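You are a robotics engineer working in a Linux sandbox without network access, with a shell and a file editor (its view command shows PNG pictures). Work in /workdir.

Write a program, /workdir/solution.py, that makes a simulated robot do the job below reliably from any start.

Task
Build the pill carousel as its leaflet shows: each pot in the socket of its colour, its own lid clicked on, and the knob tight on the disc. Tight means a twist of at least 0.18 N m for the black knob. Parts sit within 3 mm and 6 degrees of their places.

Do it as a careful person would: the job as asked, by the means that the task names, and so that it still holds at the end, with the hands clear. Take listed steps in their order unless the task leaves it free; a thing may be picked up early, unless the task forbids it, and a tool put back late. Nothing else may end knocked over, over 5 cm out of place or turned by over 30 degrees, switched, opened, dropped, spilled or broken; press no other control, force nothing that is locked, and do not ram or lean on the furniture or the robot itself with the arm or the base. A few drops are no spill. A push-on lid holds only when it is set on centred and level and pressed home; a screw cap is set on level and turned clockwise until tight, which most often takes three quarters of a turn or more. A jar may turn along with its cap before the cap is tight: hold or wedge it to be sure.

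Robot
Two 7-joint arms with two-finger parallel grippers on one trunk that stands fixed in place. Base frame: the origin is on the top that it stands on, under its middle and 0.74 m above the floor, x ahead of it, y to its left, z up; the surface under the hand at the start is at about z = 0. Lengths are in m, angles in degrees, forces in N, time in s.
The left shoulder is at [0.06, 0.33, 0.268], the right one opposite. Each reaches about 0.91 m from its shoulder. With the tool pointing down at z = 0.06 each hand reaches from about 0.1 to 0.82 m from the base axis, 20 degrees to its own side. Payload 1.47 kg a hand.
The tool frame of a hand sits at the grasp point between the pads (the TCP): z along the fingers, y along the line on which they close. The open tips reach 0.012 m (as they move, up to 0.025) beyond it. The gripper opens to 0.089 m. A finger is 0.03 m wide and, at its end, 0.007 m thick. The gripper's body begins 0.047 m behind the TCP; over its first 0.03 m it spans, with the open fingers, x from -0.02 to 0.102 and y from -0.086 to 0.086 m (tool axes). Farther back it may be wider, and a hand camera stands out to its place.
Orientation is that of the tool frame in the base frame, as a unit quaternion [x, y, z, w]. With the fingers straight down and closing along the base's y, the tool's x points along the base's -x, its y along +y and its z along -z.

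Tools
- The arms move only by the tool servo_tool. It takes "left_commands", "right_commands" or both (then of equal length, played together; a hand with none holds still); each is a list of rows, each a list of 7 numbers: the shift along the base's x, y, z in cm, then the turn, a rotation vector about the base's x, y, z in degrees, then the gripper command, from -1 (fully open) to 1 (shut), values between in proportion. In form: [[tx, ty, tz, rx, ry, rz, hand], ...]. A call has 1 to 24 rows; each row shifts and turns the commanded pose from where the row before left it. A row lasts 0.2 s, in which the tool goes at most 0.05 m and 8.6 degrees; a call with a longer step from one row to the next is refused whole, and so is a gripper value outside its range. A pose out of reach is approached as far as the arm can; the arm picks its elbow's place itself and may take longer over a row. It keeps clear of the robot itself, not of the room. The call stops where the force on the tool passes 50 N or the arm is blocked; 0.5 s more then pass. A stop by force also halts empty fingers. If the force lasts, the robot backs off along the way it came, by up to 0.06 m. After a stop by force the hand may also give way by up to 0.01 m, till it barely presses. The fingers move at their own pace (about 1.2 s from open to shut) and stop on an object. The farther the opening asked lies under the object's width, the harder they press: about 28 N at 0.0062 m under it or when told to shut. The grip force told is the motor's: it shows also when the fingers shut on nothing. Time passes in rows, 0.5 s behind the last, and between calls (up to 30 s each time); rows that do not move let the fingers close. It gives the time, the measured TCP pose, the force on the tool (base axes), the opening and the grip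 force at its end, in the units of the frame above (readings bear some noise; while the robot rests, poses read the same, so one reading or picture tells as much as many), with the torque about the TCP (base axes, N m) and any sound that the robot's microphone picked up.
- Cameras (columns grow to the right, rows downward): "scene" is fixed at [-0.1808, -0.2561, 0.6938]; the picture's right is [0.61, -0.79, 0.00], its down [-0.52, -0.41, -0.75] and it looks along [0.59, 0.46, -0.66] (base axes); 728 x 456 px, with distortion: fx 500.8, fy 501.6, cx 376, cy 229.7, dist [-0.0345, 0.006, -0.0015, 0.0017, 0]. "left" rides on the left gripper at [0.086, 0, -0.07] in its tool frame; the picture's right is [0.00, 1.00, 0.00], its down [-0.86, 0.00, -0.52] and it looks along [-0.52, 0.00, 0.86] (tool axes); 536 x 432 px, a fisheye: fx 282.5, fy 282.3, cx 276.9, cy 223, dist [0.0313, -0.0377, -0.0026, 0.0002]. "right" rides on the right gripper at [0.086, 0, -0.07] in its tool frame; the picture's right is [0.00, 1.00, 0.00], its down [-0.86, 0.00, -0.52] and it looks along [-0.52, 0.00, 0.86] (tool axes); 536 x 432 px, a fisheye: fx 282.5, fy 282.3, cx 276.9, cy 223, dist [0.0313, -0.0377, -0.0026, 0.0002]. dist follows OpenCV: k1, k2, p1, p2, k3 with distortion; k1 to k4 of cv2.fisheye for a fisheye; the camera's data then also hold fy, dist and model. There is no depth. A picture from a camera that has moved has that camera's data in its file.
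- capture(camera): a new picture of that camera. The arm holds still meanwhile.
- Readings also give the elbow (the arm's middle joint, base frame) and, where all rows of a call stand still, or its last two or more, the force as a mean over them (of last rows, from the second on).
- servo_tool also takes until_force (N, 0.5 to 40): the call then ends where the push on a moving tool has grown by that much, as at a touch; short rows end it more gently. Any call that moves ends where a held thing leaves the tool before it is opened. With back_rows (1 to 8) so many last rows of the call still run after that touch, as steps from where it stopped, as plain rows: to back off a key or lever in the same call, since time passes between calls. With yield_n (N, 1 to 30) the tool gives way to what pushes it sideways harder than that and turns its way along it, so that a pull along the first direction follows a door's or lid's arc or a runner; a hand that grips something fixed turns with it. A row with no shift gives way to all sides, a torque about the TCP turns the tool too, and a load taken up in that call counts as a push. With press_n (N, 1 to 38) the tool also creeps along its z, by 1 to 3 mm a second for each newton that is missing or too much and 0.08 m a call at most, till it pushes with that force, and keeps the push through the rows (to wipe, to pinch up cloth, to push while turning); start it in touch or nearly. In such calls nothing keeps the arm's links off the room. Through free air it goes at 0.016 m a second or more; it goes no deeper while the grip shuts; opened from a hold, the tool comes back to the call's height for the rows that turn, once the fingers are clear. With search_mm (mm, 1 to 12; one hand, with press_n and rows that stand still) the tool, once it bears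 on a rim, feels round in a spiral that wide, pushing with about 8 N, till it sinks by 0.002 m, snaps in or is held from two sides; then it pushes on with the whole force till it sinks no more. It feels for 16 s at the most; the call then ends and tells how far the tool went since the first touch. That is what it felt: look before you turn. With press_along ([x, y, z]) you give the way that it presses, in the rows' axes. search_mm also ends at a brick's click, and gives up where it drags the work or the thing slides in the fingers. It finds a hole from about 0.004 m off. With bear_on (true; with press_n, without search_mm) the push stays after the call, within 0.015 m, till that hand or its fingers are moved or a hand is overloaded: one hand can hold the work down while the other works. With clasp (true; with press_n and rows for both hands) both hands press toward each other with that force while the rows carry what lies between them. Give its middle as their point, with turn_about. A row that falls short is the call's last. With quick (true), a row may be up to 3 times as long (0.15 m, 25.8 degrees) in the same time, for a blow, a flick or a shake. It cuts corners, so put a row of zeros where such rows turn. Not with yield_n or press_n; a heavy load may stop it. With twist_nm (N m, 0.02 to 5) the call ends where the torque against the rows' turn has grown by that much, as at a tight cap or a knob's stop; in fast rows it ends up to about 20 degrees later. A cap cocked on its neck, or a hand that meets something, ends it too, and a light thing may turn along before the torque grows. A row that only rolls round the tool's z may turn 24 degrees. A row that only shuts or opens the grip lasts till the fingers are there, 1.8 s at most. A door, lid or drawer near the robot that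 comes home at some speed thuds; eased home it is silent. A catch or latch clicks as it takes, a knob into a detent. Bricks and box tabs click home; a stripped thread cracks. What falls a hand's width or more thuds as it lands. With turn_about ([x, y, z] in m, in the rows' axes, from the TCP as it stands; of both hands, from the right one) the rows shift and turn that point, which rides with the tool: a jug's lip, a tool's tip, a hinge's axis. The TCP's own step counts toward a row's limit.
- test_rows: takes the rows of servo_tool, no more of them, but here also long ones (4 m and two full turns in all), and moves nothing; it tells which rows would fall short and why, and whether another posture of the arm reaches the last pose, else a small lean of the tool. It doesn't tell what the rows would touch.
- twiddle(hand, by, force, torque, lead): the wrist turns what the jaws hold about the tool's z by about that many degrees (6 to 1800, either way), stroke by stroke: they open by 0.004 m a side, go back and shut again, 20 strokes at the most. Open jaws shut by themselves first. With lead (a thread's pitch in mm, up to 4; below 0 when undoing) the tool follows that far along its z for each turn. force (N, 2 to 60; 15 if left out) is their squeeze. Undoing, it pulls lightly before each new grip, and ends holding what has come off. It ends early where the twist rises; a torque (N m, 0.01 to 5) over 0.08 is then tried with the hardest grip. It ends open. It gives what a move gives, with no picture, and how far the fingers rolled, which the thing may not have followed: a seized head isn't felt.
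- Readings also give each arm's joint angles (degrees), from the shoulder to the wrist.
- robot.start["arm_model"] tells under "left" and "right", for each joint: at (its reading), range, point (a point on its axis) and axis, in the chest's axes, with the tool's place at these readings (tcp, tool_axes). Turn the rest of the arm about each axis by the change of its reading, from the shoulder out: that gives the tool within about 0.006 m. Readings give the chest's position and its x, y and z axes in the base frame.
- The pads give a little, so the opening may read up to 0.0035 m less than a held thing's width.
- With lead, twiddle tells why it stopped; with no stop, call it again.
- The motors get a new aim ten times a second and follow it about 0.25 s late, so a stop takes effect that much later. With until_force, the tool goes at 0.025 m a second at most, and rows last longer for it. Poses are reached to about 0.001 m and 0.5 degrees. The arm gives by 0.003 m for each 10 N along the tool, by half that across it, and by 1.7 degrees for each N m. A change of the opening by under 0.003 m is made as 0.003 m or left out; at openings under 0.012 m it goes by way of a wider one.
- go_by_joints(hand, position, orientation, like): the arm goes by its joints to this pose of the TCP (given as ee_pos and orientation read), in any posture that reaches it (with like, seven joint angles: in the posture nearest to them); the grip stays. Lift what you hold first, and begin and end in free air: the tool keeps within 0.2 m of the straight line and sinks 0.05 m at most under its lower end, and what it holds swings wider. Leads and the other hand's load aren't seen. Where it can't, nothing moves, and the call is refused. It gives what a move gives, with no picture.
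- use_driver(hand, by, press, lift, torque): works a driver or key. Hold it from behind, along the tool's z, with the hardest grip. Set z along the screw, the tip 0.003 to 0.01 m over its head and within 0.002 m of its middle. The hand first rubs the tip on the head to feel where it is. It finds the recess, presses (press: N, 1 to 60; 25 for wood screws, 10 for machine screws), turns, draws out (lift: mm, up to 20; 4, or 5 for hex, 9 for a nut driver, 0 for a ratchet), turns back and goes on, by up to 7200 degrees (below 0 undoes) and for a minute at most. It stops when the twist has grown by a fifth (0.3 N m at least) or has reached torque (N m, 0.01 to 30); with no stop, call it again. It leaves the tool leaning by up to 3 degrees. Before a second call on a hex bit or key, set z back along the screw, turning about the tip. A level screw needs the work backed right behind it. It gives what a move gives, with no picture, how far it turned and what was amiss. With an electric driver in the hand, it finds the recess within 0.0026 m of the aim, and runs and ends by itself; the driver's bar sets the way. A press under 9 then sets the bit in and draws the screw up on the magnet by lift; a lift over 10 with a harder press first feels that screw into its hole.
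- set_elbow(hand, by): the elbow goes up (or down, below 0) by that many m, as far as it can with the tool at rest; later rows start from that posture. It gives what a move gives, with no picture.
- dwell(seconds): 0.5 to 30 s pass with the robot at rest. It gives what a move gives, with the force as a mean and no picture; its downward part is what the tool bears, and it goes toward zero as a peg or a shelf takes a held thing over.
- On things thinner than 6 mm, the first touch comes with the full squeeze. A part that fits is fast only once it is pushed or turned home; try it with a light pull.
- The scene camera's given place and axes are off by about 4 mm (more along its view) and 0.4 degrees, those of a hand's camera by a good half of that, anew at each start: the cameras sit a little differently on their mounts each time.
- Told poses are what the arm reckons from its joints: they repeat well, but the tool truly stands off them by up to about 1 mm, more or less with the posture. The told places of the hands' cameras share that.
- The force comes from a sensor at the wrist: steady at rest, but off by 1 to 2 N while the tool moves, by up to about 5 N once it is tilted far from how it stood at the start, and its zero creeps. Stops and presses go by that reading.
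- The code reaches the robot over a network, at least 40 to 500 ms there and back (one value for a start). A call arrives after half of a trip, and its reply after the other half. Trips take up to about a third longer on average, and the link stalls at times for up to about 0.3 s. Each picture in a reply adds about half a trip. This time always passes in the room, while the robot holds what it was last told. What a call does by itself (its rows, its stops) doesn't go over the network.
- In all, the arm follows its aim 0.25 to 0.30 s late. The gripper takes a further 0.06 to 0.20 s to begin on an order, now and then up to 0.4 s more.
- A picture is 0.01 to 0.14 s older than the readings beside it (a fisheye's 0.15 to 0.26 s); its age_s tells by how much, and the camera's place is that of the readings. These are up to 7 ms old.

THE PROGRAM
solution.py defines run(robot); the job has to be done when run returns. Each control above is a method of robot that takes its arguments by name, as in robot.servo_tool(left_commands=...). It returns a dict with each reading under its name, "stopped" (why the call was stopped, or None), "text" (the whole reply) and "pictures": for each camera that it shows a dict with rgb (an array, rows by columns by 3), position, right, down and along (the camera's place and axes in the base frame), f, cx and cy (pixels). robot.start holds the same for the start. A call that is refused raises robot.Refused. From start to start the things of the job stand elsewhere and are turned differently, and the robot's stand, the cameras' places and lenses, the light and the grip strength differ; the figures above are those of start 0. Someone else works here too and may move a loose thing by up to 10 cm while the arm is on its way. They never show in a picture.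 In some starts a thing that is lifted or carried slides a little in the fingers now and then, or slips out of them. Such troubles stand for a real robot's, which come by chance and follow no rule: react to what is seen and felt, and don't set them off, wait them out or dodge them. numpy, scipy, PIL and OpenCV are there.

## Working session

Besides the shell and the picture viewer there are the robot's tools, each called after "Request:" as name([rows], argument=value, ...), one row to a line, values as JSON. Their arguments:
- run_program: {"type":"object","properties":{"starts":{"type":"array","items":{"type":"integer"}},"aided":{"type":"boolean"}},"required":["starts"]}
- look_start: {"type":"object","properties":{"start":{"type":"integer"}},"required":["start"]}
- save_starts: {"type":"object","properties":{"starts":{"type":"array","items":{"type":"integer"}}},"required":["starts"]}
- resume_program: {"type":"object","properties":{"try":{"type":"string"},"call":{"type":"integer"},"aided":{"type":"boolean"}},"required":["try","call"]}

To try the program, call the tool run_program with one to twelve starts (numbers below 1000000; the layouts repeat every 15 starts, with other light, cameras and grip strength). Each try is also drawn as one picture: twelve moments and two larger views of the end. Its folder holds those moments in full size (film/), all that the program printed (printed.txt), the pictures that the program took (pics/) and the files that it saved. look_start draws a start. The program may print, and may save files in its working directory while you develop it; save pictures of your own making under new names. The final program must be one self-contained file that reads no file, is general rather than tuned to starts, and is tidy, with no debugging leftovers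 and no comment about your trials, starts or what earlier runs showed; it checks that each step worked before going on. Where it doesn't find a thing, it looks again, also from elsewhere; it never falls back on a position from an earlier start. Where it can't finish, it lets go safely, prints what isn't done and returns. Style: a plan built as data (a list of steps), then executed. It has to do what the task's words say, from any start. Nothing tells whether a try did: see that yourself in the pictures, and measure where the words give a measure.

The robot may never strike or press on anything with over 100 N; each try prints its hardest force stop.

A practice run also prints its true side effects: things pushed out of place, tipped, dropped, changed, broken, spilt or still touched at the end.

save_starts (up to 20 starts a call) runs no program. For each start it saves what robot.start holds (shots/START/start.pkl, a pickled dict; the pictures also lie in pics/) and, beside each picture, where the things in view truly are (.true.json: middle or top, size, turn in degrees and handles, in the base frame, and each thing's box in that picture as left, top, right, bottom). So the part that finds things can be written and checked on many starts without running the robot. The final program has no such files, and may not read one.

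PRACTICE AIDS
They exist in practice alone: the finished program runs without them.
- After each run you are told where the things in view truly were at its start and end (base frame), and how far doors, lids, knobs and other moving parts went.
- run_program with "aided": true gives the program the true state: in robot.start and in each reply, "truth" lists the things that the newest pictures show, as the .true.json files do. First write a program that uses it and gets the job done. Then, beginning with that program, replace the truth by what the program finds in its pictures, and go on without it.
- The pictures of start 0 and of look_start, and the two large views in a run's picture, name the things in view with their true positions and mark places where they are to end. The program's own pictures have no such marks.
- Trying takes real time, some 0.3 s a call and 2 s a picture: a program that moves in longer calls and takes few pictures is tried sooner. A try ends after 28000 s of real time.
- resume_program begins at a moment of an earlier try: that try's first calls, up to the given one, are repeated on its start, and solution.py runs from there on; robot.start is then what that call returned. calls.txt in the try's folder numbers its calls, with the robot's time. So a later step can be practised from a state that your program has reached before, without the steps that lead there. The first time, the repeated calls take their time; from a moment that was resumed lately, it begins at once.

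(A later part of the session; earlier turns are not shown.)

Request:
run_program(starts=[135,137,141,144,145,146,147,149])

```text
start 135: the program ran to its end; ended at 974 s after 491 calls; force stops 0; side effects: none; picture: runs/033_start135/film.png
truly, at the start (base frame, m): carousel base middle [0.406, 0.255, 0.041], turned 82.0 degrees; red pill pot middle [0.188, 0.334, 0.018], turned -114.0 degrees; orange pill pot middle [0.422, 0.445, 0.018], turned 86.0 degrees; yellow pill pot middle [0.271, 0.365, 0.018], turned -147.0 degrees; green pill pot middle [0.198, 0.423, 0.018], turned -140.0 degrees; teal pill pot middle [0.335, 0.493, 0.018], turned 120.0 degrees; blue pill pot middle [0.49, 0.5, 0.018], turned -59.0 degrees; purple pill pot middle [0.571, 0.524, 0.018], turned 34.0 degrees; grey locking disc middle [0.16, 0.563, 0.009], turned 144.0 degrees; red pot lid middle [0.226, 0.249, 0.006], turned 178.0 degrees; orange pot lid middle [0.083, 0.081, 0.006], turned 9.0 degrees; yellow pot lid middle [0.375, -0.072, 0.006], turned 97.0 degrees; green pot lid middle [0.533, -0.015, 0.006], turned -33.0 degrees; teal pot lid middle [0.272, 0.075, 0.006], turned 152.0 degrees; blue pot lid middle [0.194, 0.003, 0.006], turned -93.0 degrees; purple pot lid middle [0.4, 0.1, 0.006], turned -20.0 degrees
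truly, at the end (base frame, m): carousel base middle [0.404, 0.254, 0.041], turned 81.0 degrees; grey locking disc middle [0.403, 0.254, 0.061], turned 64.0 degrees; red pot lid middle [0.338, 0.264, 0.045], turned -125.0 degrees; orange pot lid middle [0.371, 0.311, 0.045], turned -15.0 degrees; yellow pot lid middle [0.428, 0.315, 0.045], turned 147.0 degrees; green pot lid middle [0.467, 0.273, 0.045], turned 26.0 degrees; teal pot lid middle [0.458, 0.216, 0.045], turned -175.0 degrees; blue pot lid middle [0.409, 0.188, 0.045], turned -48.0 degrees; purple pot lid middle [0.355, 0.209, 0.045], turned 22.0 degrees; black knob middle [0.404, 0.254, 0.08], turned 45.0 degrees; nebuliser compressor middle [0.34, -0.229, 0.046], turned -98.0 degrees; nebuliser leaflet middle [0.561, -0.3, 0.133], turned -98.0 degrees; yellow air filter middle [0.217, -0.354, 0.011], turned -98.0 degrees; white mouthpiece middle [0.203, -0.287, 0.018], turned -113.0 degrees; nebuliser top middle [0.206, -0.216, 0.023], turned -98.0 degrees; medicine cup middle [0.221, -0.142, 0.029], turned -98.0 degrees
Setback while trying to click the teal lid on: stopped in row 2 (left hand): the held thing left the tool; the commanded pose is now the measured one
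The carousel is built.

start 137: the program ran to its end; ended at 1157 s after 585 calls; force stops 0; side effects: neb baffle tipped; neb baffle was pushed out of place; picture: runs/033_start137/film.png
truly, at the start (base frame, m): carousel base middle [0.232, 0.333, 0.041], turned -75.0 degrees; red pill pot middle [0.106, 0.495, 0.018], turned 8.0 degrees; orange pill pot middle [0.173, 0.509, 0.018], turned 103.0 degrees; yellow pill pot middle [0.297, 0.515, 0.018], turned -159.0 degrees; green pill pot middle [0.02, 0.416, 0.018], turned 125.0 degrees; teal pill pot middle [0.0, 0.57, 0.018], turned 74.0 degrees; blue pill pot middle [0.035, 0.206, 0.018], turned -164.0 degrees; purple pill pot middle [0.272, 0.583, 0.018], turned 50.0 degrees; grey locking disc middle [0.137, 0.607, 0.009], turned -176.0 degrees; red pot lid middle [0.406, 0.028, 0.006], turned 28.0 degrees; orange pot lid middle [0.15, 0.074, 0.006], turned 176.0 degrees; yellow pot lid middle [0.315, 0.054, 0.006], turned 172.0 degrees; green pot lid middle [0.162, 0.16, 0.006], turned -120.0 degrees; teal pot lid middle [0.426, 0.144, 0.006], turned -46.0 degrees; blue pot lid middle [0.352, 0.152, 0.006], turned -56.0 degrees; purple pot lid middle [0.146, -0.045, 0.006], turned 35.0 degrees
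truly, at the end (base frame, m): carousel base middle [0.276, 0.33, 0.041], turned -80.0 degrees; grey locking disc middle [0.276, 0.331, 0.061], turned 106.0 degrees; red pot lid middle [0.341, 0.342, 0.045], turned 168.0 degrees; orange pot lid middle [0.325, 0.286, 0.045], turned 125.0 degrees; yellow pot lid middle [0.272, 0.265, 0.045], turned 15.0 degrees; green pot lid middle [0.222, 0.292, 0.045], turned 71.0 degrees; teal pot lid middle [0.212, 0.348, 0.045], turned 138.0 degrees; blue pot lid middle [0.25, 0.391, 0.045], turned 76.0 degrees; purple pot lid middle [0.308, 0.388, 0.045], turned -160.0 degrees; black knob middle [0.276, 0.33, 0.08], turned -27.0 degrees; yellow air filter middle [0.287, -0.274, 0.011], turned -77.0 degrees; white mouthpiece middle [0.25, -0.217, 0.018], turned -92.0 degrees; nebuliser compressor middle [0.359, -0.115, 0.046], turned -77.0 degrees; nebuliser top middle [0.228, -0.149, 0.023], turned -77.0 degrees
Setback while trying to click the blue lid on: stopped in row 3 (left hand): the held thing left the tool; the commanded pose is now the measured one
Setback while trying to click the orange lid on: stopped in row 3 (left hand): the held thing left the tool; the commanded pose is now the measured one
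The carousel is built.

start 141: the program ran to its end; ended at 1362 s after 701 calls; force stops 0; side effects: none; picture: runs/033_start141/film.png
truly, at the start (base frame, m): carousel base middle [0.235, 0.347, 0.041], turned -81.0 degrees; red pill pot middle [-0.001, 0.415, 0.018], turned -4.0 degrees; orange pill pot middle [0.077, 0.439, 0.018], turned -167.0 degrees; yellow pill pot middle [0.112, 0.499, 0.018], turned -88.0 degrees; green pill pot middle [0.293, 0.702, 0.018], turned 20.0 degrees; teal pill pot middle [0.286, 0.569, 0.018], turned 173.0 degrees; blue pill pot middle [0.056, 0.23, 0.018], turned -53.0 degrees; purple pill pot middle [0.271, 0.502, 0.018], turned -87.0 degrees; grey locking disc middle [0.133, 0.657, 0.009], turned -147.0 degrees; red pot lid middle [0.293, 0.156, 0.006], turned -76.0 degrees; orange pot lid middle [0.292, 0.019, 0.006], turned 163.0 degrees; yellow pot lid middle [0.092, 0.037, 0.006], turned 118.0 degrees; green pot lid middle [0.09, 0.118, 0.006], turned 170.0 degrees; teal pot lid middle [0.358, 0.159, 0.006], turned 87.0 degrees; blue pot lid middle [0.367, 0.027, 0.006], turned 64.0 degrees; purple pot lid middle [0.203, 0.18, 0.006], turned -96.0 degrees
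truly, at the end (base frame, m): carousel base middle [0.28, 0.349, 0.041], turned -79.0 degrees; green pill pot middle [0.227, 0.31, 0.03], turned 66.0 degrees; teal pill pot middle [0.216, 0.366, 0.03], turned -153.0 degrees; blue pill pot middle [0.253, 0.409, 0.03], turned -129.0 degrees; purple pill pot middle [0.31, 0.407, 0.03], turned -107.0 degrees; grey locking disc middle [0.28, 0.35, 0.061], turned 140.0 degrees; red pot lid middle [0.345, 0.362, 0.045], turned -115.0 degrees; orange pot lid middle [0.33, 0.307, 0.045], turned 164.0 degrees; yellow pot lid middle [0.278, 0.283, 0.045], turned -29.0 degrees; green pot lid middle [0.227, 0.31, 0.045], turned 112.0 degrees; teal pot lid middle [0.216, 0.366, 0.045], turned 153.0 degrees; blue pot lid middle [0.253, 0.409, 0.045], turned -123.0 degrees; purple pot lid middle [0.31, 0.407, 0.045], turned 105.0 degrees; black knob middle [0.28, 0.349, 0.08], turned -76.0 degrees; yellow air filter middle [0.247, -0.28, 0.011], turned -81.0 degrees; white mouthpiece middle [0.214, -0.221, 0.018], turned -96.0 degrees
Setback while trying to put the red pot in its socket: stopped in row 5 (left hand): the held thing left the tool; the commanded pose is now the measured one
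The carousel is built.

start 144: the program ran to its end; ended at 891 s after 476 calls; force stops 0; side effects: none; picture: runs/033_start144/film.png
truly, at the start (base frame, m): carousel base middle [0.342, 0.291, 0.041], turned -93.0 degrees; red pill pot middle [0.184, 0.357, 0.018], turned -100.0 degrees; orange pill pot middle [0.335, 0.58, 0.018], turned 21.0 degrees; yellow pill pot middle [0.198, 0.436, 0.018], turned 13.0 degrees; green pill pot middle [0.125, 0.518, 0.018], turned -179.0 degrees; teal pill pot middle [0.17, 0.288, 0.018], turned -50.0 degrees; blue pill pot middle [0.29, 0.496, 0.018], turned -118.0 degrees; purple pill pot middle [0.469, 0.426, 0.018], turned 88.0 degrees; grey locking disc middle [0.449, 0.6, 0.009], turned 77.0 degrees; red pot lid middle [0.391, 0.063, 0.006], turned -90.0 degrees; orange pot lid middle [0.359, -0.085, 0.006], turned 92.0 degrees; yellow pot lid middle [0.303, 0.052, 0.006], turned -171.0 degrees; green pot lid middle [0.124, 0.196, 0.006], turned -67.0 degrees; teal pot lid middle [0.23, 0.051, 0.006], turned -108.0 degrees; blue pot lid middle [0.436, -0.015, 0.006], turned -140.0 degrees; purple pot lid middle [0.101, 0.094, 0.006], turned -23.0 degrees
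truly, at the end (base frame, m): carousel base middle [0.342, 0.291, 0.041], turned -93.0 degrees; red pill pot middle [0.408, 0.288, 0.03], turned -121.0 degrees; green pill pot middle [0.282, 0.265, 0.03], turned 92.0 degrees; teal pill pot middle [0.284, 0.322, 0.03], turned -32.0 degrees; blue pill pot middle [0.33, 0.355, 0.03], turned -148.0 degrees; purple pill pot middle [0.385, 0.341, 0.03], turned 61.0 degrees; grey locking disc middle [0.343, 0.291, 0.061], turned 34.0 degrees; red pot lid middle [0.408, 0.288, 0.045], turned -59.0 degrees; orange pot lid middle [0.38, 0.237, 0.045], turned 55.0 degrees; yellow pot lid middle [0.324, 0.227, 0.045], turned -144.0 degrees; green pot lid middle [0.282, 0.265, 0.045], turned -4.0 degrees; teal pot lid middle [0.284, 0.322, 0.045], turned -53.0 degrees; blue pot lid middle [0.33, 0.355, 0.045], turned 147.0 degrees; purple pot lid middle [0.385, 0.341, 0.045], turned 12.0 degrees; black knob middle [0.342, 0.291, 0.08], turned -131.0 degrees; nebuliser leaflet middle [0.554, -0.276, 0.133], turned -96.0 degrees
The carousel is built.

start 145: the program ran to its end; ended at 1031 s after 508 calls; force stops 0; side effects: none; picture: runs/033_start145/film.png
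truly, at the start (base frame, m): carousel base middle [0.347, 0.236, 0.041], turned -96.0 degrees; red pill pot middle [0.48, 0.402, 0.018], turned -169.0 degrees; orange pill pot middle [0.197, 0.284, 0.018], turned 56.0 degrees; yellow pill pot middle [0.178, 0.088, 0.018], turned 148.0 degrees; green pill pot middle [0.352, 0.455, 0.018], turned -164.0 degrees; teal pill pot middle [0.149, 0.166, 0.018], turned -104.0 degrees; blue pill pot middle [0.43, 0.523, 0.018], turned -28.0 degrees; purple pill pot middle [0.158, 0.366, 0.018], turned -163.0 degrees; grey locking disc middle [0.263, 0.63, 0.009], turned -27.0 degrees; red pot lid middle [0.35, -0.074, 0.006], turned -33.0 degrees; orange pot lid middle [0.243, 0.006, 0.006], turned 27.0 degrees; yellow pot lid middle [0.422, -0.067, 0.006], turned 92.0 degrees; green pot lid middle [0.441, 0.018, 0.006], turned 90.0 degrees; teal pot lid middle [0.354, 0.043, 0.006], turned -97.0 degrees; blue pot lid middle [0.292, 0.075, 0.006], turned 111.0 degrees; purple pot lid middle [0.046, 0.1, 0.006], turned 8.0 degrees
truly, at the end (base frame, m): carousel base middle [0.348, 0.236, 0.041], turned -96.0 degrees; orange pill pot middle [0.384, 0.18, 0.03], turned 20.0 degrees; yellow pill pot middle [0.326, 0.173, 0.03], turned -176.0 degrees; green pill pot middle [0.285, 0.214, 0.03], turned 145.0 degrees; teal pill pot middle [0.291, 0.27, 0.03], turned -56.0 degrees; blue pill pot middle [0.34, 0.301, 0.03], turned -31.0 degrees; grey locking disc middle [0.348, 0.236, 0.061], turned -100.0 degrees; red pot lid middle [0.414, 0.229, 0.045], turned -10.0 degrees; orange pot lid middle [0.384, 0.18, 0.045], turned 60.0 degrees; yellow pot lid middle [0.326, 0.173, 0.045], turned 64.0 degrees; green pot lid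 middle [0.285, 0.214, 0.045], turned 131.0 degrees; teal pot lid middle [0.291, 0.27, 0.045], turned -39.0 degrees; blue pot lid middle [0.34, 0.301, 0.045], turned 153.0 degrees; purple pot lid middle [0.394, 0.283, 0.045], turned 95.0 degrees; black knob middle [0.348, 0.236, 0.08], turned -12.0 degrees; nebuliser compressor middle [0.338, -0.226, 0.046], turned -96.0 degrees
Setback while trying to click the yellow lid on: stopped in row 4 (left hand): the held thing left the tool; the commanded pose is now the measured one
Setback while trying to click the green lid on: stopped in row 3 (left hand): the held thing left the tool; the commanded pose is now the measured one
The carousel is built.

start 146: the program ran to its end; ended at 920 s after 487 calls; force stops 0; side effects: none; picture: runs/033_start146/film.png
truly, at the start (base frame, m): carousel base middle [0.364, 0.2, 0.041], turned -101.0 degrees; red pill pot middle [0.546, 0.506, 0.018], turned -104.0 degrees; orange pill pot middle [0.465, 0.37, 0.018], turned 89.0 degrees; yellow pill pot middle [0.113, 0.124, 0.018], turned -128.0 degrees; green pill pot middle [0.522, 0.425, 0.018], turned -108.0 degrees; teal pill pot middle [0.133, 0.237, 0.018], turned -54.0 degrees; blue pill pot middle [0.285, 0.415, 0.018], turned 115.0 degrees; purple pill pot middle [0.272, 0.531, 0.018], turned 136.0 degrees; grey locking disc middle [0.415, 0.516, 0.009], turned -72.0 degrees; red pot lid middle [0.258, 0.027, 0.006], turned -57.0 degrees; orange pot lid middle [0.133, 0.043, 0.006], turned -20.0 degrees; yellow pot lid middle [0.335, 0.019, 0.006], turned 30.0 degrees; green pot lid middle [0.239, 0.355, 0.006], turned 163.0 degrees; teal pot lid middle [0.418, -0.009, 0.006], turned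 -44.0 degrees; blue pot lid middle [0.307, -0.077, 0.006], turned -88.0 degrees; purple pot lid middle [0.367, 0.354, 0.006], turned 124.0 degrees
truly, at the end (base frame, m): carousel base middle [0.363, 0.201, 0.041], turned -101.0 degrees; orange pill pot middle [0.394, 0.142, 0.03], turned 54.0 degrees; yellow pill pot middle [0.336, 0.141, 0.03], turned -89.0 degrees; green pill pot middle [0.299, 0.184, 0.03], turned -136.0 degrees; teal pill pot middle [0.31, 0.241, 0.03], turned -19.0 degrees; grey locking disc middle [0.364, 0.2, 0.061], turned -121.0 degrees; red pot lid middle [0.428, 0.188, 0.045], turned -7.0 degrees; orange pot lid middle [0.394, 0.142, 0.045], turned 11.0 degrees; yellow pot lid middle [0.336, 0.141, 0.045], turned 44.0 degrees; green pot lid middle [0.299, 0.184, 0.045], turned 169.0 degrees; teal pot lid middle [0.31, 0.241, 0.045], turned -49.0 degrees; blue pot lid middle [0.361, 0.266, 0.045], turned 49.0 degrees; purple pot lid middle [0.414, 0.243, 0.045], turned 151.0 degrees; black knob middle [0.363, 0.201, 0.08], turned 126.0 degrees; nebuliser leaflet middle [0.531, -0.342, 0.133], turned -101.0 degrees; nebuliser compressor middle [0.314, -0.259, 0.046], turned -101.0 degrees
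The carousel is built.

start 147: the program ran to its end; ended at 1081 s after 575 calls; force stops 0; side effects: none; picture: runs/033_start147/film.png
truly, at the start (base frame, m): carousel base middle [0.294, 0.27, 0.041], turned -83.0 degrees; red pill pot middle [0.296, 0.637, 0.018], turned -54.0 degrees; orange pill pot middle [0.106, 0.252, 0.018], turned 119.0 degrees; yellow pill pot middle [0.291, 0.484, 0.018], turned -14.0 degrees; green pill pot middle [0.041, 0.243, 0.018], turned 172.0 degrees; teal pill pot middle [0.228, 0.556, 0.018], turned -57.0 degrees; blue pill pot middle [0.376, 0.462, 0.018], turned -9.0 degrees; purple pill pot middle [0.363, 0.566, 0.018], turned 23.0 degrees; grey locking disc middle [0.113, 0.509, 0.009], turned 149.0 degrees; red pot lid middle [0.345, 0.023, 0.006], turned 86.0 degrees; orange pot lid middle [0.239, 0.086, 0.006], turned 166.0 degrees; yellow pot lid middle [0.251, -0.021, 0.006], turned 163.0 degrees; green pot lid middle [0.146, 0.134, 0.006], turned 159.0 degrees; teal pot lid middle [0.333, 0.094, 0.006], turned -84.0 degrees; blue pot lid middle [0.111, -0.043, 0.006], turned 7.0 degrees; purple pot lid middle [0.398, 0.112, 0.006], turned -76.0 degrees
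truly, at the end (base frame, m): carousel base middle [0.325, 0.239, 0.041], turned -83.0 degrees; orange pill pot middle [0.372, 0.193, 0.03], turned -167.0 degrees; yellow pill pot middle [0.319, 0.173, 0.03], turned -76.0 degrees; green pill pot middle [0.27, 0.203, 0.03], turned -83.0 degrees; teal pill pot middle [0.263, 0.26, 0.03], turned -131.0 degrees; grey locking disc middle [0.326, 0.239, 0.061], turned 50.0 degrees; red pot lid middle [0.391, 0.247, 0.045], turned 120.0 degrees; orange pot lid middle [0.372, 0.193, 0.045], turned -163.0 degrees; yellow pot lid middle [0.319, 0.173, 0.045], turned -166.0 degrees; green pot lid middle [0.27, 0.203, 0.045], turned -166.0 degrees; teal pot lid middle [0.263, 0.26, 0.045], turned -77.0 degrees; blue pot lid middle [0.303, 0.302, 0.045], turned 121.0 degrees; purple pot lid middle [0.36, 0.295, 0.045], turned 41.0 degrees; black knob middle [0.325, 0.239, 0.081], turned -29.0 degrees; yellow air filter middle [0.281, -0.367, 0.011], turned -85.0 degrees; white mouthpiece middle [0.252, -0.306, 0.018], turned -100.0 degrees
Setback while trying to put the green pot in its socket: out of reach
Setback while trying to click the blue lid on: stopped in row 10 (left hand): the held thing left the tool; the commanded pose is now the measured one
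Setback while trying to put the disc on the post: stopped in row 18 (left hand): the held thing left the tool; the commanded pose is now the measured one
The carousel is built.

start 149: the program ran to its end; ended at 1036 s after 546 calls; force stops 0; side effects: none; picture: runs/033_start149/film.png
truly, at the start (base frame, m): carousel base middle [0.387, 0.233, 0.041], turned -92.0 degrees; red pill pot middle [0.199, 0.294, 0.018], turned 88.0 degrees; orange pill pot middle [0.243, 0.489, 0.018], turned 153.0 degrees; yellow pill pot middle [0.322, 0.614, 0.018], turned 95.0 degrees; green pill pot middle [0.486, 0.401, 0.018], turned 90.0 degrees; teal pill pot middle [0.272, 0.42, 0.018], turned -6.0 degrees; blue pill pot middle [0.178, 0.405, 0.018], turned -30.0 degrees; purple pill pot middle [0.352, 0.413, 0.018], turned 152.0 degrees; grey locking disc middle [0.429, 0.569, 0.009], turned -74.0 degrees; red pot lid middle [0.362, 0.07, 0.006], turned 41.0 degrees; orange pot lid middle [0.271, 0.075, 0.006], turned 147.0 degrees; yellow pot lid middle [0.347, -0.062, 0.006], turned -154.0 degrees; green pot lid middle [0.112, 0.217, 0.006], turned -153.0 degrees; teal pot lid middle [0.452, 0.001, 0.006], turned -113.0 degrees; blue pot lid middle [0.125, -0.06, 0.006], turned 29.0 degrees; purple pot lid middle [0.418, -0.112, 0.006], turned -3.0 degrees
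truly, at the end (base frame, m): carousel base middle [0.385, 0.235, 0.041], turned -91.0 degrees; grey locking disc middle [0.386, 0.234, 0.061], turned -123.0 degrees; red pot lid middle [0.452, 0.233, 0.045], turned 68.0 degrees; orange pot lid middle [0.426, 0.183, 0.045], turned 176.0 degrees; yellow pot lid middle [0.37, 0.17, 0.045], turned 143.0 degrees; green pot lid middle [0.325, 0.207, 0.045], turned -63.0 degrees; teal pot lid middle [0.326, 0.264, 0.045], turned -106.0 degrees; blue pot lid middle [0.372, 0.299, 0.045], turned 90.0 degrees; purple pot lid middle [0.427, 0.286, 0.045], turned 42.0 degrees; black knob middle [0.385, 0.235, 0.081], turned 44.0 degrees; nebuliser leaflet middle [0.54, -0.315, 0.133], turned -100.0 degrees; nebuliser compressor middle [0.321, -0.237, 0.046], turned -100.0 degrees; yellow air filter middle [0.194, -0.357, 0.011], turned -100.0 degrees; white mouthpiece middle [0.182, -0.29, 0.018], turned -115.0 degrees; nebuliser top middle [0.187, -0.219, 0.023], turned -100.0 degrees; medicine cup middle [0.205, -0.146, 0.029], turned -100.0 degrees
The carousel is built.
```

```bash
cd /workdir; ls; ls runs | tail -15; ls runs/033_start137; cat runs/033_start137/printed.txt; wc -l runs/033_start137/calls.txt; ls runs/033_start137/pics | wc -l
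```

```text
__pycache__
dev
mk.sh
pics
runs
shots
solution.py
src
src_v1
src_v2
src_v3
start0
v
030_start126
030_start127
030_start129
030_start130
030_start133
031_start126
032_start126
033_start135
033_start137
033_start141
033_start144
033_start145
033_start146
033_start147
033_start149
calls.txt
film
film.png
pics
printed.txt
solution.py
Setback while trying to click the blue lid on: stopped in row 3 (left hand): the held thing left the tool; the commanded pose is now the measured one
Setback while trying to click the orange lid on: stopped in row 3 (left hand): the held thing left the tool; the commanded pose is now the measured one
The carousel is built.
585 runs/033_start137/calls.txt
182
```

```bash
cd /workdir; wc -l src/*.py; cat src/10_head.py src/15_things.py
```

```text
   143 src/10_head.py
   268 src/15_things.py
   363 src/20_vision.py
   247 src/30_room.py
   184 src/40_arm.py
   673 src/50_skills.py
    85 src/60_plan.py
   104 src/90_dev.py
  2067 total
"""Builds the pill carousel: pots into their sockets, lids clicked on, disc, knob.

The hand cameras find the parts and measure them, on the table and in the fingers,
by fitting their outlines.  The plan is a list of steps; each step checks its result
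by touch, sound or sight and is tried again when that check fails.

Lengths are in m and angles in degrees.  A pose of a hand is the array
[x, y, z, heading, pitch]: heading is the compass direction of the hand's camera side,
and pitch raises that side by a turn about the line on which the fingers close.
"""
import contextlib
import itertools
from dataclasses import dataclass, field, replace
from functools import cached_property, lru_cache

import cv2
import numpy as np
from scipy import ndimage, optimize
from scipy.spatial.transform import Rotation

# ---------------------------------------------------------------- the kit and the robot

HUES = {"red": 3, "orange": 24, "yellow": 47, "green": 114,
        "teal": 179, "blue": 223, "purple": 273}
COLOURS = list(HUES)  # clockwise round the carousel
KIT = [*itertools.product(("pot", "lid"), COLOURS), ("disc", "grey"), ("knob", "black")]


@dataclass(frozen=True)
class Shape:
    """A round part: its outline as circles (radius, height), how wide it is where it is
    gripped, how high over its foot the fingertips then are, and the height of a hub on top."""
    outline: tuple
    height: float = 0.0
    grip_width: float = 0.0
    tip_height: float = 0.0
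    hub: float = 0.0

    @cached_property
    def radius(self):
        return max(r for r, _ in self.outline)

    @cached_property
    def points(self):
        circle = compass(np.arange(0.0, 360.0, 5.0))
        return np.vstack([np.c_[r * circle, np.full(len(circle), h)] for r, h in self.outline])


SHAPES = {
    "pot": Shape(((0.0175, 0.0), (0.0179, 0.0345), (0.0175, 0.036)), 0.036, 0.035, 0.0165),
    "lid": Shape(((0.0211, 0.0), (0.0211, 0.0105), (0.0208, 0.0115)), 0.0115, 0.042, 0.002),
    "disc": Shape(((0.0559, 0.0), (0.056, 0.0045)), 0.0045, 0.024, 0.006, 0.013),
    "knob": Shape(((0.0156, 0.0), (0.0162, 0.002), (0.0162, 0.019), (0.0145, 0.021)),
                  0.021, 0.0317, 0.003),
    "closed pot": Shape(((0.0175, 0.0), (0.0211, 0.0275), (0.0211, 0.038), (0.0208, 0.039)),
                        0.039, 0.042, 0.027),
    "pot mouth": Shape(((0.015, 0.036),)),
    "lid mouth": Shape(((0.019, 0.0),)),
    "knob mouth": Shape(((0.0045, 0.0),)),
    "ring": Shape(((0.02115, 0.0), (0.0214, 0.0125)), 0.0125),
    "plate": Shape(((0.1052, 0.012),), 0.012),
    "post": Shape(((0.009, 0.0), (0.009, 0.04), (0.004, 0.07)), 0.07, 0.018, 0.026),
}
PLATE_RADIUS, PLATE_TOP = 0.106, 0.012
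SOCKET_CIRCLE = 0.066
RING_TOP, POT_TOP, LID_TOP, STUD_TOP = 0.024, 0.048, 0.052, 0.082
# Height of a part's foot where it first meets its place, and where it rests when set on.
ENTRY = {"pot": RING_TOP, "closed pot": RING_TOP, "lid": POT_TOP,
         "disc": STUD_TOP, "knob": STUD_TOP}
REST = {"pot": PLATE_TOP, "closed pot": PLATE_TOP, "lid": 0.0403, "disc": 0.0523, "knob": 0.0772}
KNOB_HOME = 0.0695  # height of its foot when it is screwed down
THREAD_PITCH_MM = 1.25
TIGHT = 0.25  # N m; the task asks for at least 0.18

SHOULDERS = {"left": np.array([0.06, 0.33]), "right": np.array([0.06, -0.33])}
# The robot's own columns, flanges, plugs and camera pole as upright posts: x, y, radius, top.
FIXTURES = [post for x, y in SHOULDERS.values() for post in
            ((x, y, 0.048, 0.31), (x, y, 0.063, 0.014), (x - 0.07, y, 0.03, 0.06))]
FIXTURES += [(0.0, 0.0, 0.05, 0.1), (0.042, 0.0, 0.036, 0.1),
             (-0.03, 0.0, 0.04, 1.0), (-0.09, 0.0, 0.04, 1.0)]
WORK_MIDDLE, WORK_RADIUS = np.array([0.25, 0.26]), 0.58  # the parts lie within this circle
CORNER = WORK_MIDDLE - WORK_RADIUS
CELL = 0.01  # of the map of the other things on the table
SMALL, TALLEST = 0.065, 0.28  # the heights that such a thing is taken to have at least and at most
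ELBOW_ROOM = 0.5  # farther from the shoulders, whatever is not seen through may be a wall
OPEN = 0.089
NEAR, FAR = 0.2, 0.7  # easy reach from the shoulder with the fingers straight down
WRISTS = np.arange(-150.0, 151.0, 15.0)  # headings, counted from straight out from the shoulder
EASY_LEAN = 15.0  # fingers that point farther away from the shoulder make the elbow swing out
PITCHES = np.arange(-35.0, 61.0)
UP = np.array([0.0, 0.0, 1.0])


class Trouble(Exception):
    """A step did not go as meant."""


class NoView(Trouble):
    """The camera cannot be brought to look at a place."""


class NoGrip(Trouble):
    """The fingers do not get round a part."""


def wrap(angle):
    return (angle + 180.0) % 360.0 - 180.0


def compass(angle):
    angle = np.radians(angle)
    return np.stack([np.cos(angle), np.sin(angle)], axis=-1)


def bearing(vector):
    return float(np.degrees(np.arctan2(vector[1], vector[0])))


def length(vector):
    return np.linalg.norm(vector, axis=-1)


def unit(vector):
    return vector / np.maximum(length(vector), 1e-12)[..., None]


def lean_to(axis):
    """The rotation vector that takes the upright to this axis."""
    return unit(np.cross(UP, axis) + [1e-9, 0.0, 0.0]) * np.arctan2(length(axis[:2]), axis[2])


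def attitude(pose):
    """The tool's axes at a pose, or at each of many."""
    return Rotation.from_euler("ZXY", np.insert(pose[..., 3:], 1, 180.0, axis=-1), degrees=True)


def outward_lean(wrist, pitch):
    """By about what angle the fingers point away from the shoulder."""
    return pitch * np.cos(np.radians(wrist))


def shifted(pose, shift):
    return np.r_[pose[:3] + shift, pose[3:]]


# ---------------------------------------------------------------- the shapes of things

@dataclass(eq=False)
class Part:
    """A round thing.  foot is the middle of its underside, or None while it is not found;
    lean is the rotation vector that takes it from upright to how it lies."""
    kind: str
    colour: str
    foot: np.ndarray = None
    lean: np.ndarray = field(default_factory=lambda: np.zeros(3))

    def __str__(self):
        return f"{self.colour} {self.kind}"

    @property
    def shape(self):
        return SHAPES[self.kind]

    @property
    def axes(self):
        return cv2.Rodrigues(self.lean)[0]

    @property
    def middle(self):
        return self.foot + self.axes[:, 2] * self.shape.height / 2

    @property
    def tilt(self):
        return float(np.degrees(np.arccos(np.clip(self.axes[2, 2], -1.0, 1.0))))

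    @property
    def lying(self):
        return self.kind != "disc" and abs(self.tilt - 90.0) < 35.0

    @property
    def mouth(self):
        """The inner edge of its open end."""
        return replace(self, kind=f"{self.kind} mouth", colour="shade")

    def points(self):
        return self.foot + self.shape.points @ self.axes.T

    def features(self):
        return [self, self.mouth] if self.kind == "pot" else [self]

    def posed(self, middle, lean):
        axis = cv2.Rodrigues(lean)[0][:, 2]
        return replace(self, foot=middle - axis * self.shape.height / 2, lean=lean)

    def resting(self, spot, step):
        """Copies that stand on a spot, or lie there on their side in steps of direction."""
        shape, angles = self.shape, np.arange(0.0, 180.0 * (self.kind != "disc"), step)
        return [self.posed(spot + shape.height / 2 * UP, np.zeros(3))] + [
            self.posed(spot + shape.radius * UP, np.r_[np.pi / 2 * compass(angle), 0.0])
            for angle in angles]

    def moved(self, change):
        """A copy, shifted by change[:3] and turned by the rotation vector change[3:]."""
        turn = Rotation.from_rotvec(change[3:6]) * Rotation.from_rotvec(self.lean)
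        return self.posed(self.middle + change[:3], turn.as_rotvec())

    def meets(self, starts, ends):
        """At what share of their way these straight lines enter it; 1 where they do not."""
        axes = self.axes
        (x, y, z), (dx, dy, dz) = ((starts - self.foot) @ axes).T, ((ends - starts) @ axes).T
        flat = dx * dx + dy * dy + 1e-12
        nearest = -(x * dx + y * dy) / flat
        half = np.sqrt(np.maximum(
            nearest ** 2 - (x * x + y * y - (self.shape.radius + 0.0007) ** 2) / flat, 0.0))
        bottom, top = -z / (dz + 1e-12), (self.shape.height - z) / (dz + 1e-12)
        enter = np.maximum(np.minimum(bottom, top), np.maximum(nearest - half, 0.0))
        leave = np.minimum(np.maximum(bottom, top), np.minimum(nearest + half, 1.0))
        return np.where(leave > enter, enter, 1.0)


@dataclass(frozen=True, eq=False)
class Base:
    """The carousel's base: the middle of its underside and the direction of the red socket."""
    foot: np.ndarray
    turn: float

    def direction(self, colour):
        return self.turn - COLOURS.index(colour) * 360.0 / len(COLOURS)

    def socket(self, colour):
        return self.foot + np.r_[SOCKET_CIRCLE * compass(self.direction(colour)), PLATE_TOP]

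    def rings(self):
        return [Part("ring", colour, self.socket(colour)) for colour in COLOURS]

    @property
    def plate(self):
        return Part("plate", "white", self.foot)

    @property
    def post(self):
        return Part("post", "white", self.foot + PLATE_TOP * UP)

    def features(self):
        return [*self.rings(), self.plate]

    def moved(self, change):
        return Base(self.foot + change[:3], self.turn + np.degrees(change[3]))


def finger_reach(opening):
    """How far the fingertips stand beyond the TCP; they swing on links as they open."""
    return np.sqrt(0.055 ** 2 - (opening / 2 - 0.009) ** 2) - 0.0295


@lru_cache(maxsize=None)
def hand_blocks(opening_mm):
    """The hand as blocks, each a cloud of points along its edges, in the tool's axes."""
    half, tip = opening_mm / 2000.0, finger_reach(opening_mm / 1000.0)
    finger = [(tip, half, half + 0.007), (tip - 0.007, half, half + 0.007),
              (tip - 0.008, half, half + 0.012), (tip - 0.037, half, half + 0.013),
              (tip - 0.062, half + 0.003, half + 0.034), (-0.085, 0.015, 0.056 + 0.6 * half)]
    pairs = [[(z, -0.016, 0.016, side * inner, side * outer) for z, inner, outer in ends]
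             for side in (-1, 1) for ends in zip(finger, finger[1:])]
    pairs += [[(-0.075, -0.0375, 0.0375, -0.05, 0.05), (-0.15, -0.0375, 0.0375, -0.05, 0.05)],
              [(-0.06, 0.07, 0.118, -0.02, 0.02), (-0.1, 0.04, 0.118, -0.02, 0.02)]]
    blocks = []
    for ends in pairs:
        corners = np.array([[(x0, y0, z), (x1, y0, z), (x1, y1, z), (x0, y1, z)]
                            for z, x0, x1, y0, y1 in ends])
        rims = np.linspace(corners, np.roll(corners, 1, axis=1), 4, endpoint=False)
        levels = 2 + int(abs(ends[0][0] - ends[1][0]) / 0.012)
        blocks.append(np.linspace(rims[:, 0], rims[:, 1], levels).reshape(-1, 3))
    wrist = Shape(tuple((0.046, z) for z in np.arange(-0.15, -0.29, -0.025)), 0.0)
    return blocks + [wrist.points[::5]]


@dataclass(frozen=True, eq=False)
class Hold:
    """How a part lies in the fingers: its foot and its axis, in the tool's axes."""
    part: Part
    foot: np.ndarray
    axis: np.ndarray

    @classmethod
    def taking(cls, part, pose):
        """The hold that comes about when the fingers shut on a part and square it."""
        back = attitude(pose).inv()
        axis = back.apply(part.axes[:, 2])
        axis = unit(axis * ([0, 1, 0] if abs(axis[1]) > 0.7 else [1, 0, 1]))
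        middle = back.apply(part.middle - pose[:3]) * [1, 0, 1]
        return cls(part, middle - axis * part.shape.height / 2, axis)

    def at(self, tool):
        return replace(self.part, foot=tool[0] + tool[1].apply(self.foot),
                       lean=lean_to(tool[1].apply(self.axis)))

    def points(self):
        return replace(self.part, foot=self.foot, lean=lean_to(self.axis)).points()[::4]

    @property
    def width(self):
        return self.part.shape.height if abs(self.axis[1]) > 0.7 else self.part.shape.grip_width

    @property
    def pitch(self):
        """The hand's pitch at which the part is upright."""
        return bearing([-self.axis[2], self.axis[0]])

    def tilt(self, pitch):
        upright = compass(pitch) @ [-self.axis[2], self.axis[0]]
        return np.degrees(np.arccos(np.clip(upright, -1.0, 1.0)))

    @property
    def square(self):
        """Whether the part can be fitted from this hold."""
        return self.tilt(0.0) < 8.0 and abs(self.foot[0]) < 0.009

    def awkwardness(self, pitches):
        """How ill each pitch suits setting the part down: best is that it comes to stand,
        next that it comes to lie on its side, and it should touch before the fingertips do."""
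        tilts, down = self.tilt(pitches), compass(pitches + 90.0).T
        tips = np.array([[x, finger_reach(self.width)] for x in (-0.016, 0.016)])
        fall = np.maximum((tips @ down).max(0) - (self.points()[:, ::2] @ down).max(0), 0.0)
        flatness = self.part.shape.radius / self.part.shape.height  # flat parts soon topple back
        skew = np.maximum((86.0 - tilts) / 2.0, (tilts - 86.0) * flatness)
        return abs(pitches) / 30.0 + 500.0 * fall + np.where(
            tilts < 33.0, tilts / 5.0, 10.0 + np.minimum(skew, 30.0))

    def pose(self, foot, heading):
        """The hand's pose at which the part stands upright on that spot."""
        pose = np.r_[foot, heading, self.pitch]
        return shifted(pose, -attitude(pose).apply(self.foot))

    def landing(self, spot, heading, pitch):
        """The hand's pose at which the part, or else a fingertip, meets the table at a spot."""
        pose = np.r_[0.0, 0.0, 0.0, heading, pitch]
        middle = self.at((pose[:3], attitude(pose))).middle
        return shifted(pose, spot - [*middle[:2], hand_points(pose, self.width, self)[:, 2].min()])


def hand_points(poses, opening, hold=None):
    """The points of a hand, its load and the wrist joint that may hang under a slanting hand,
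    at each of an array of poses."""
    body = np.vstack(hand_blocks(round(opening * 1000)) + ([hold.points()] if hold else []))
    flat = poses.reshape(-1, 5)
    axes = attitude(flat).as_matrix()
    joint = -0.27 * axes[:, None, :, 2] - abs(axes[:, 2:, :1]) * np.c_[
        0.04 * compass(np.arange(0.0, 360.0, 45.0)), np.full(8, 0.12)]
    points = flat[:, None, :3] + np.hstack([body @ axes.transpose(0, 2, 1), joint])
    return points.reshape(*poses.shape[:-1], -1, 3)


def grasp_pose(part, heading, pitch, shallow=0, aside=0.0):
    """The hand's pose for a grip; slanting fingers take a low part with their lower corners.

    For want of room the grip may be shallow (by 1 or 2 grades) and aside of the middle."""
    shape, axis, middle = part.shape, part.axes[:, 2], part.middle
    turn = attitude(np.r_[part.foot, heading, pitch])
    up = UP if part.lying else axis * np.sign(axis[2])
    slant = turn.apply([1.0, 0.0, 0.0]) @ up
    if not part.lying:
        tips = shape.tip_height if abs(slant) < 0.1 else min(shape.tip_height, 0.006)
        tips += shallow * 0.2 * shape.height
        lowest, spare = tips - shape.height / 2, 0.25 * max(shape.height - tips, 0.01)
    elif abs(turn.apply([0.0, 1.0, 0.0]) @ axis) > 0.7:  # by its faces
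        lowest, spare = (-0.006, 0.004, shape.radius - 0.006)[shallow], 0.008
        middle = middle - axis * axis[2] * (lowest + shape.radius) / 2
    else:
        lowest, spare = ((-0.012, 0.008), (-0.006, 0.002), (-0.003, 0.001))[shallow]
    if abs(slant) >= 0.1:  # the fingers' corners are cut off
        top = shape.radius - 0.003 if part.lying else shape.height / 2 + shape.hub
        lowest = min(lowest, top - 0.0095)
    corner = min(0.015, spare / max(abs(slant), 1e-6))
    across = aside if abs(slant) < 0.1 else np.sign(slant) * (corner - 0.015)
    tip = turn.apply([across, 0.0, finger_reach(shape.grip_width)])
    return np.r_[middle + (lowest + corner * abs(slant)) * up - tip, heading, pitch]


def grasp_poses(part, swing, grade):
    """The poses in which to grip a part, with the fingers closing level across or along it;
    the higher the grade, the more makeshift ones are among them."""
    axis, wrists = part.axes[:, 2], WRISTS
    if length(axis[:2]) > 0.15:
        turns = np.arange(0.0, 360.0, 90.0 if part.lying else 180.0)[:, None]
        skews = 7.0 * np.arange(-max(grade, 1), max(grade, 1) + 1) / length(axis[:2])
        wrists = wrap(bearing(axis) - swing + turns + skews)
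    manners = [(shallow, 0.005 * aside) for shallow in range(grade + 1)
               for aside in range(-grade, grade + 1) if shallow + abs(aside) < 4]
    poses = []
    for heading in swing + wrists[abs(wrists) < 155.0]:
        own = np.clip(bearing([axis[2], -axis[:2] @ compass(heading)]), -30.0, 60.0).round()
        poses += [grasp_pose(part, heading, pitch, *manner) for manner in manners
                  for pitch in {own, 0, -15, -23, -30, 15, 30, 45, 60}]
    return np.unique(poses, axis=0)


def span(part, pose):
    """How wide the fingers must be open to pass a part on their way to a pose."""
    x, y, z = attitude(pose).inv().apply(part.points() - pose[:3]).T
    passed = (z < finger_reach(part.shape.grip_width)) & ((abs(x) < 0.015) | (part.kind != "disc"))
    return 2.0 * abs(y[passed]).max(initial=0.0)


def backed(pose, by):
    """A pose drawn back along the fingers."""
    return shifted(pose, attitude(pose).apply([0.0, 0.0, -by]))


def raised(pose, by=0.042):
    return shifted(pose, by * UP)
```

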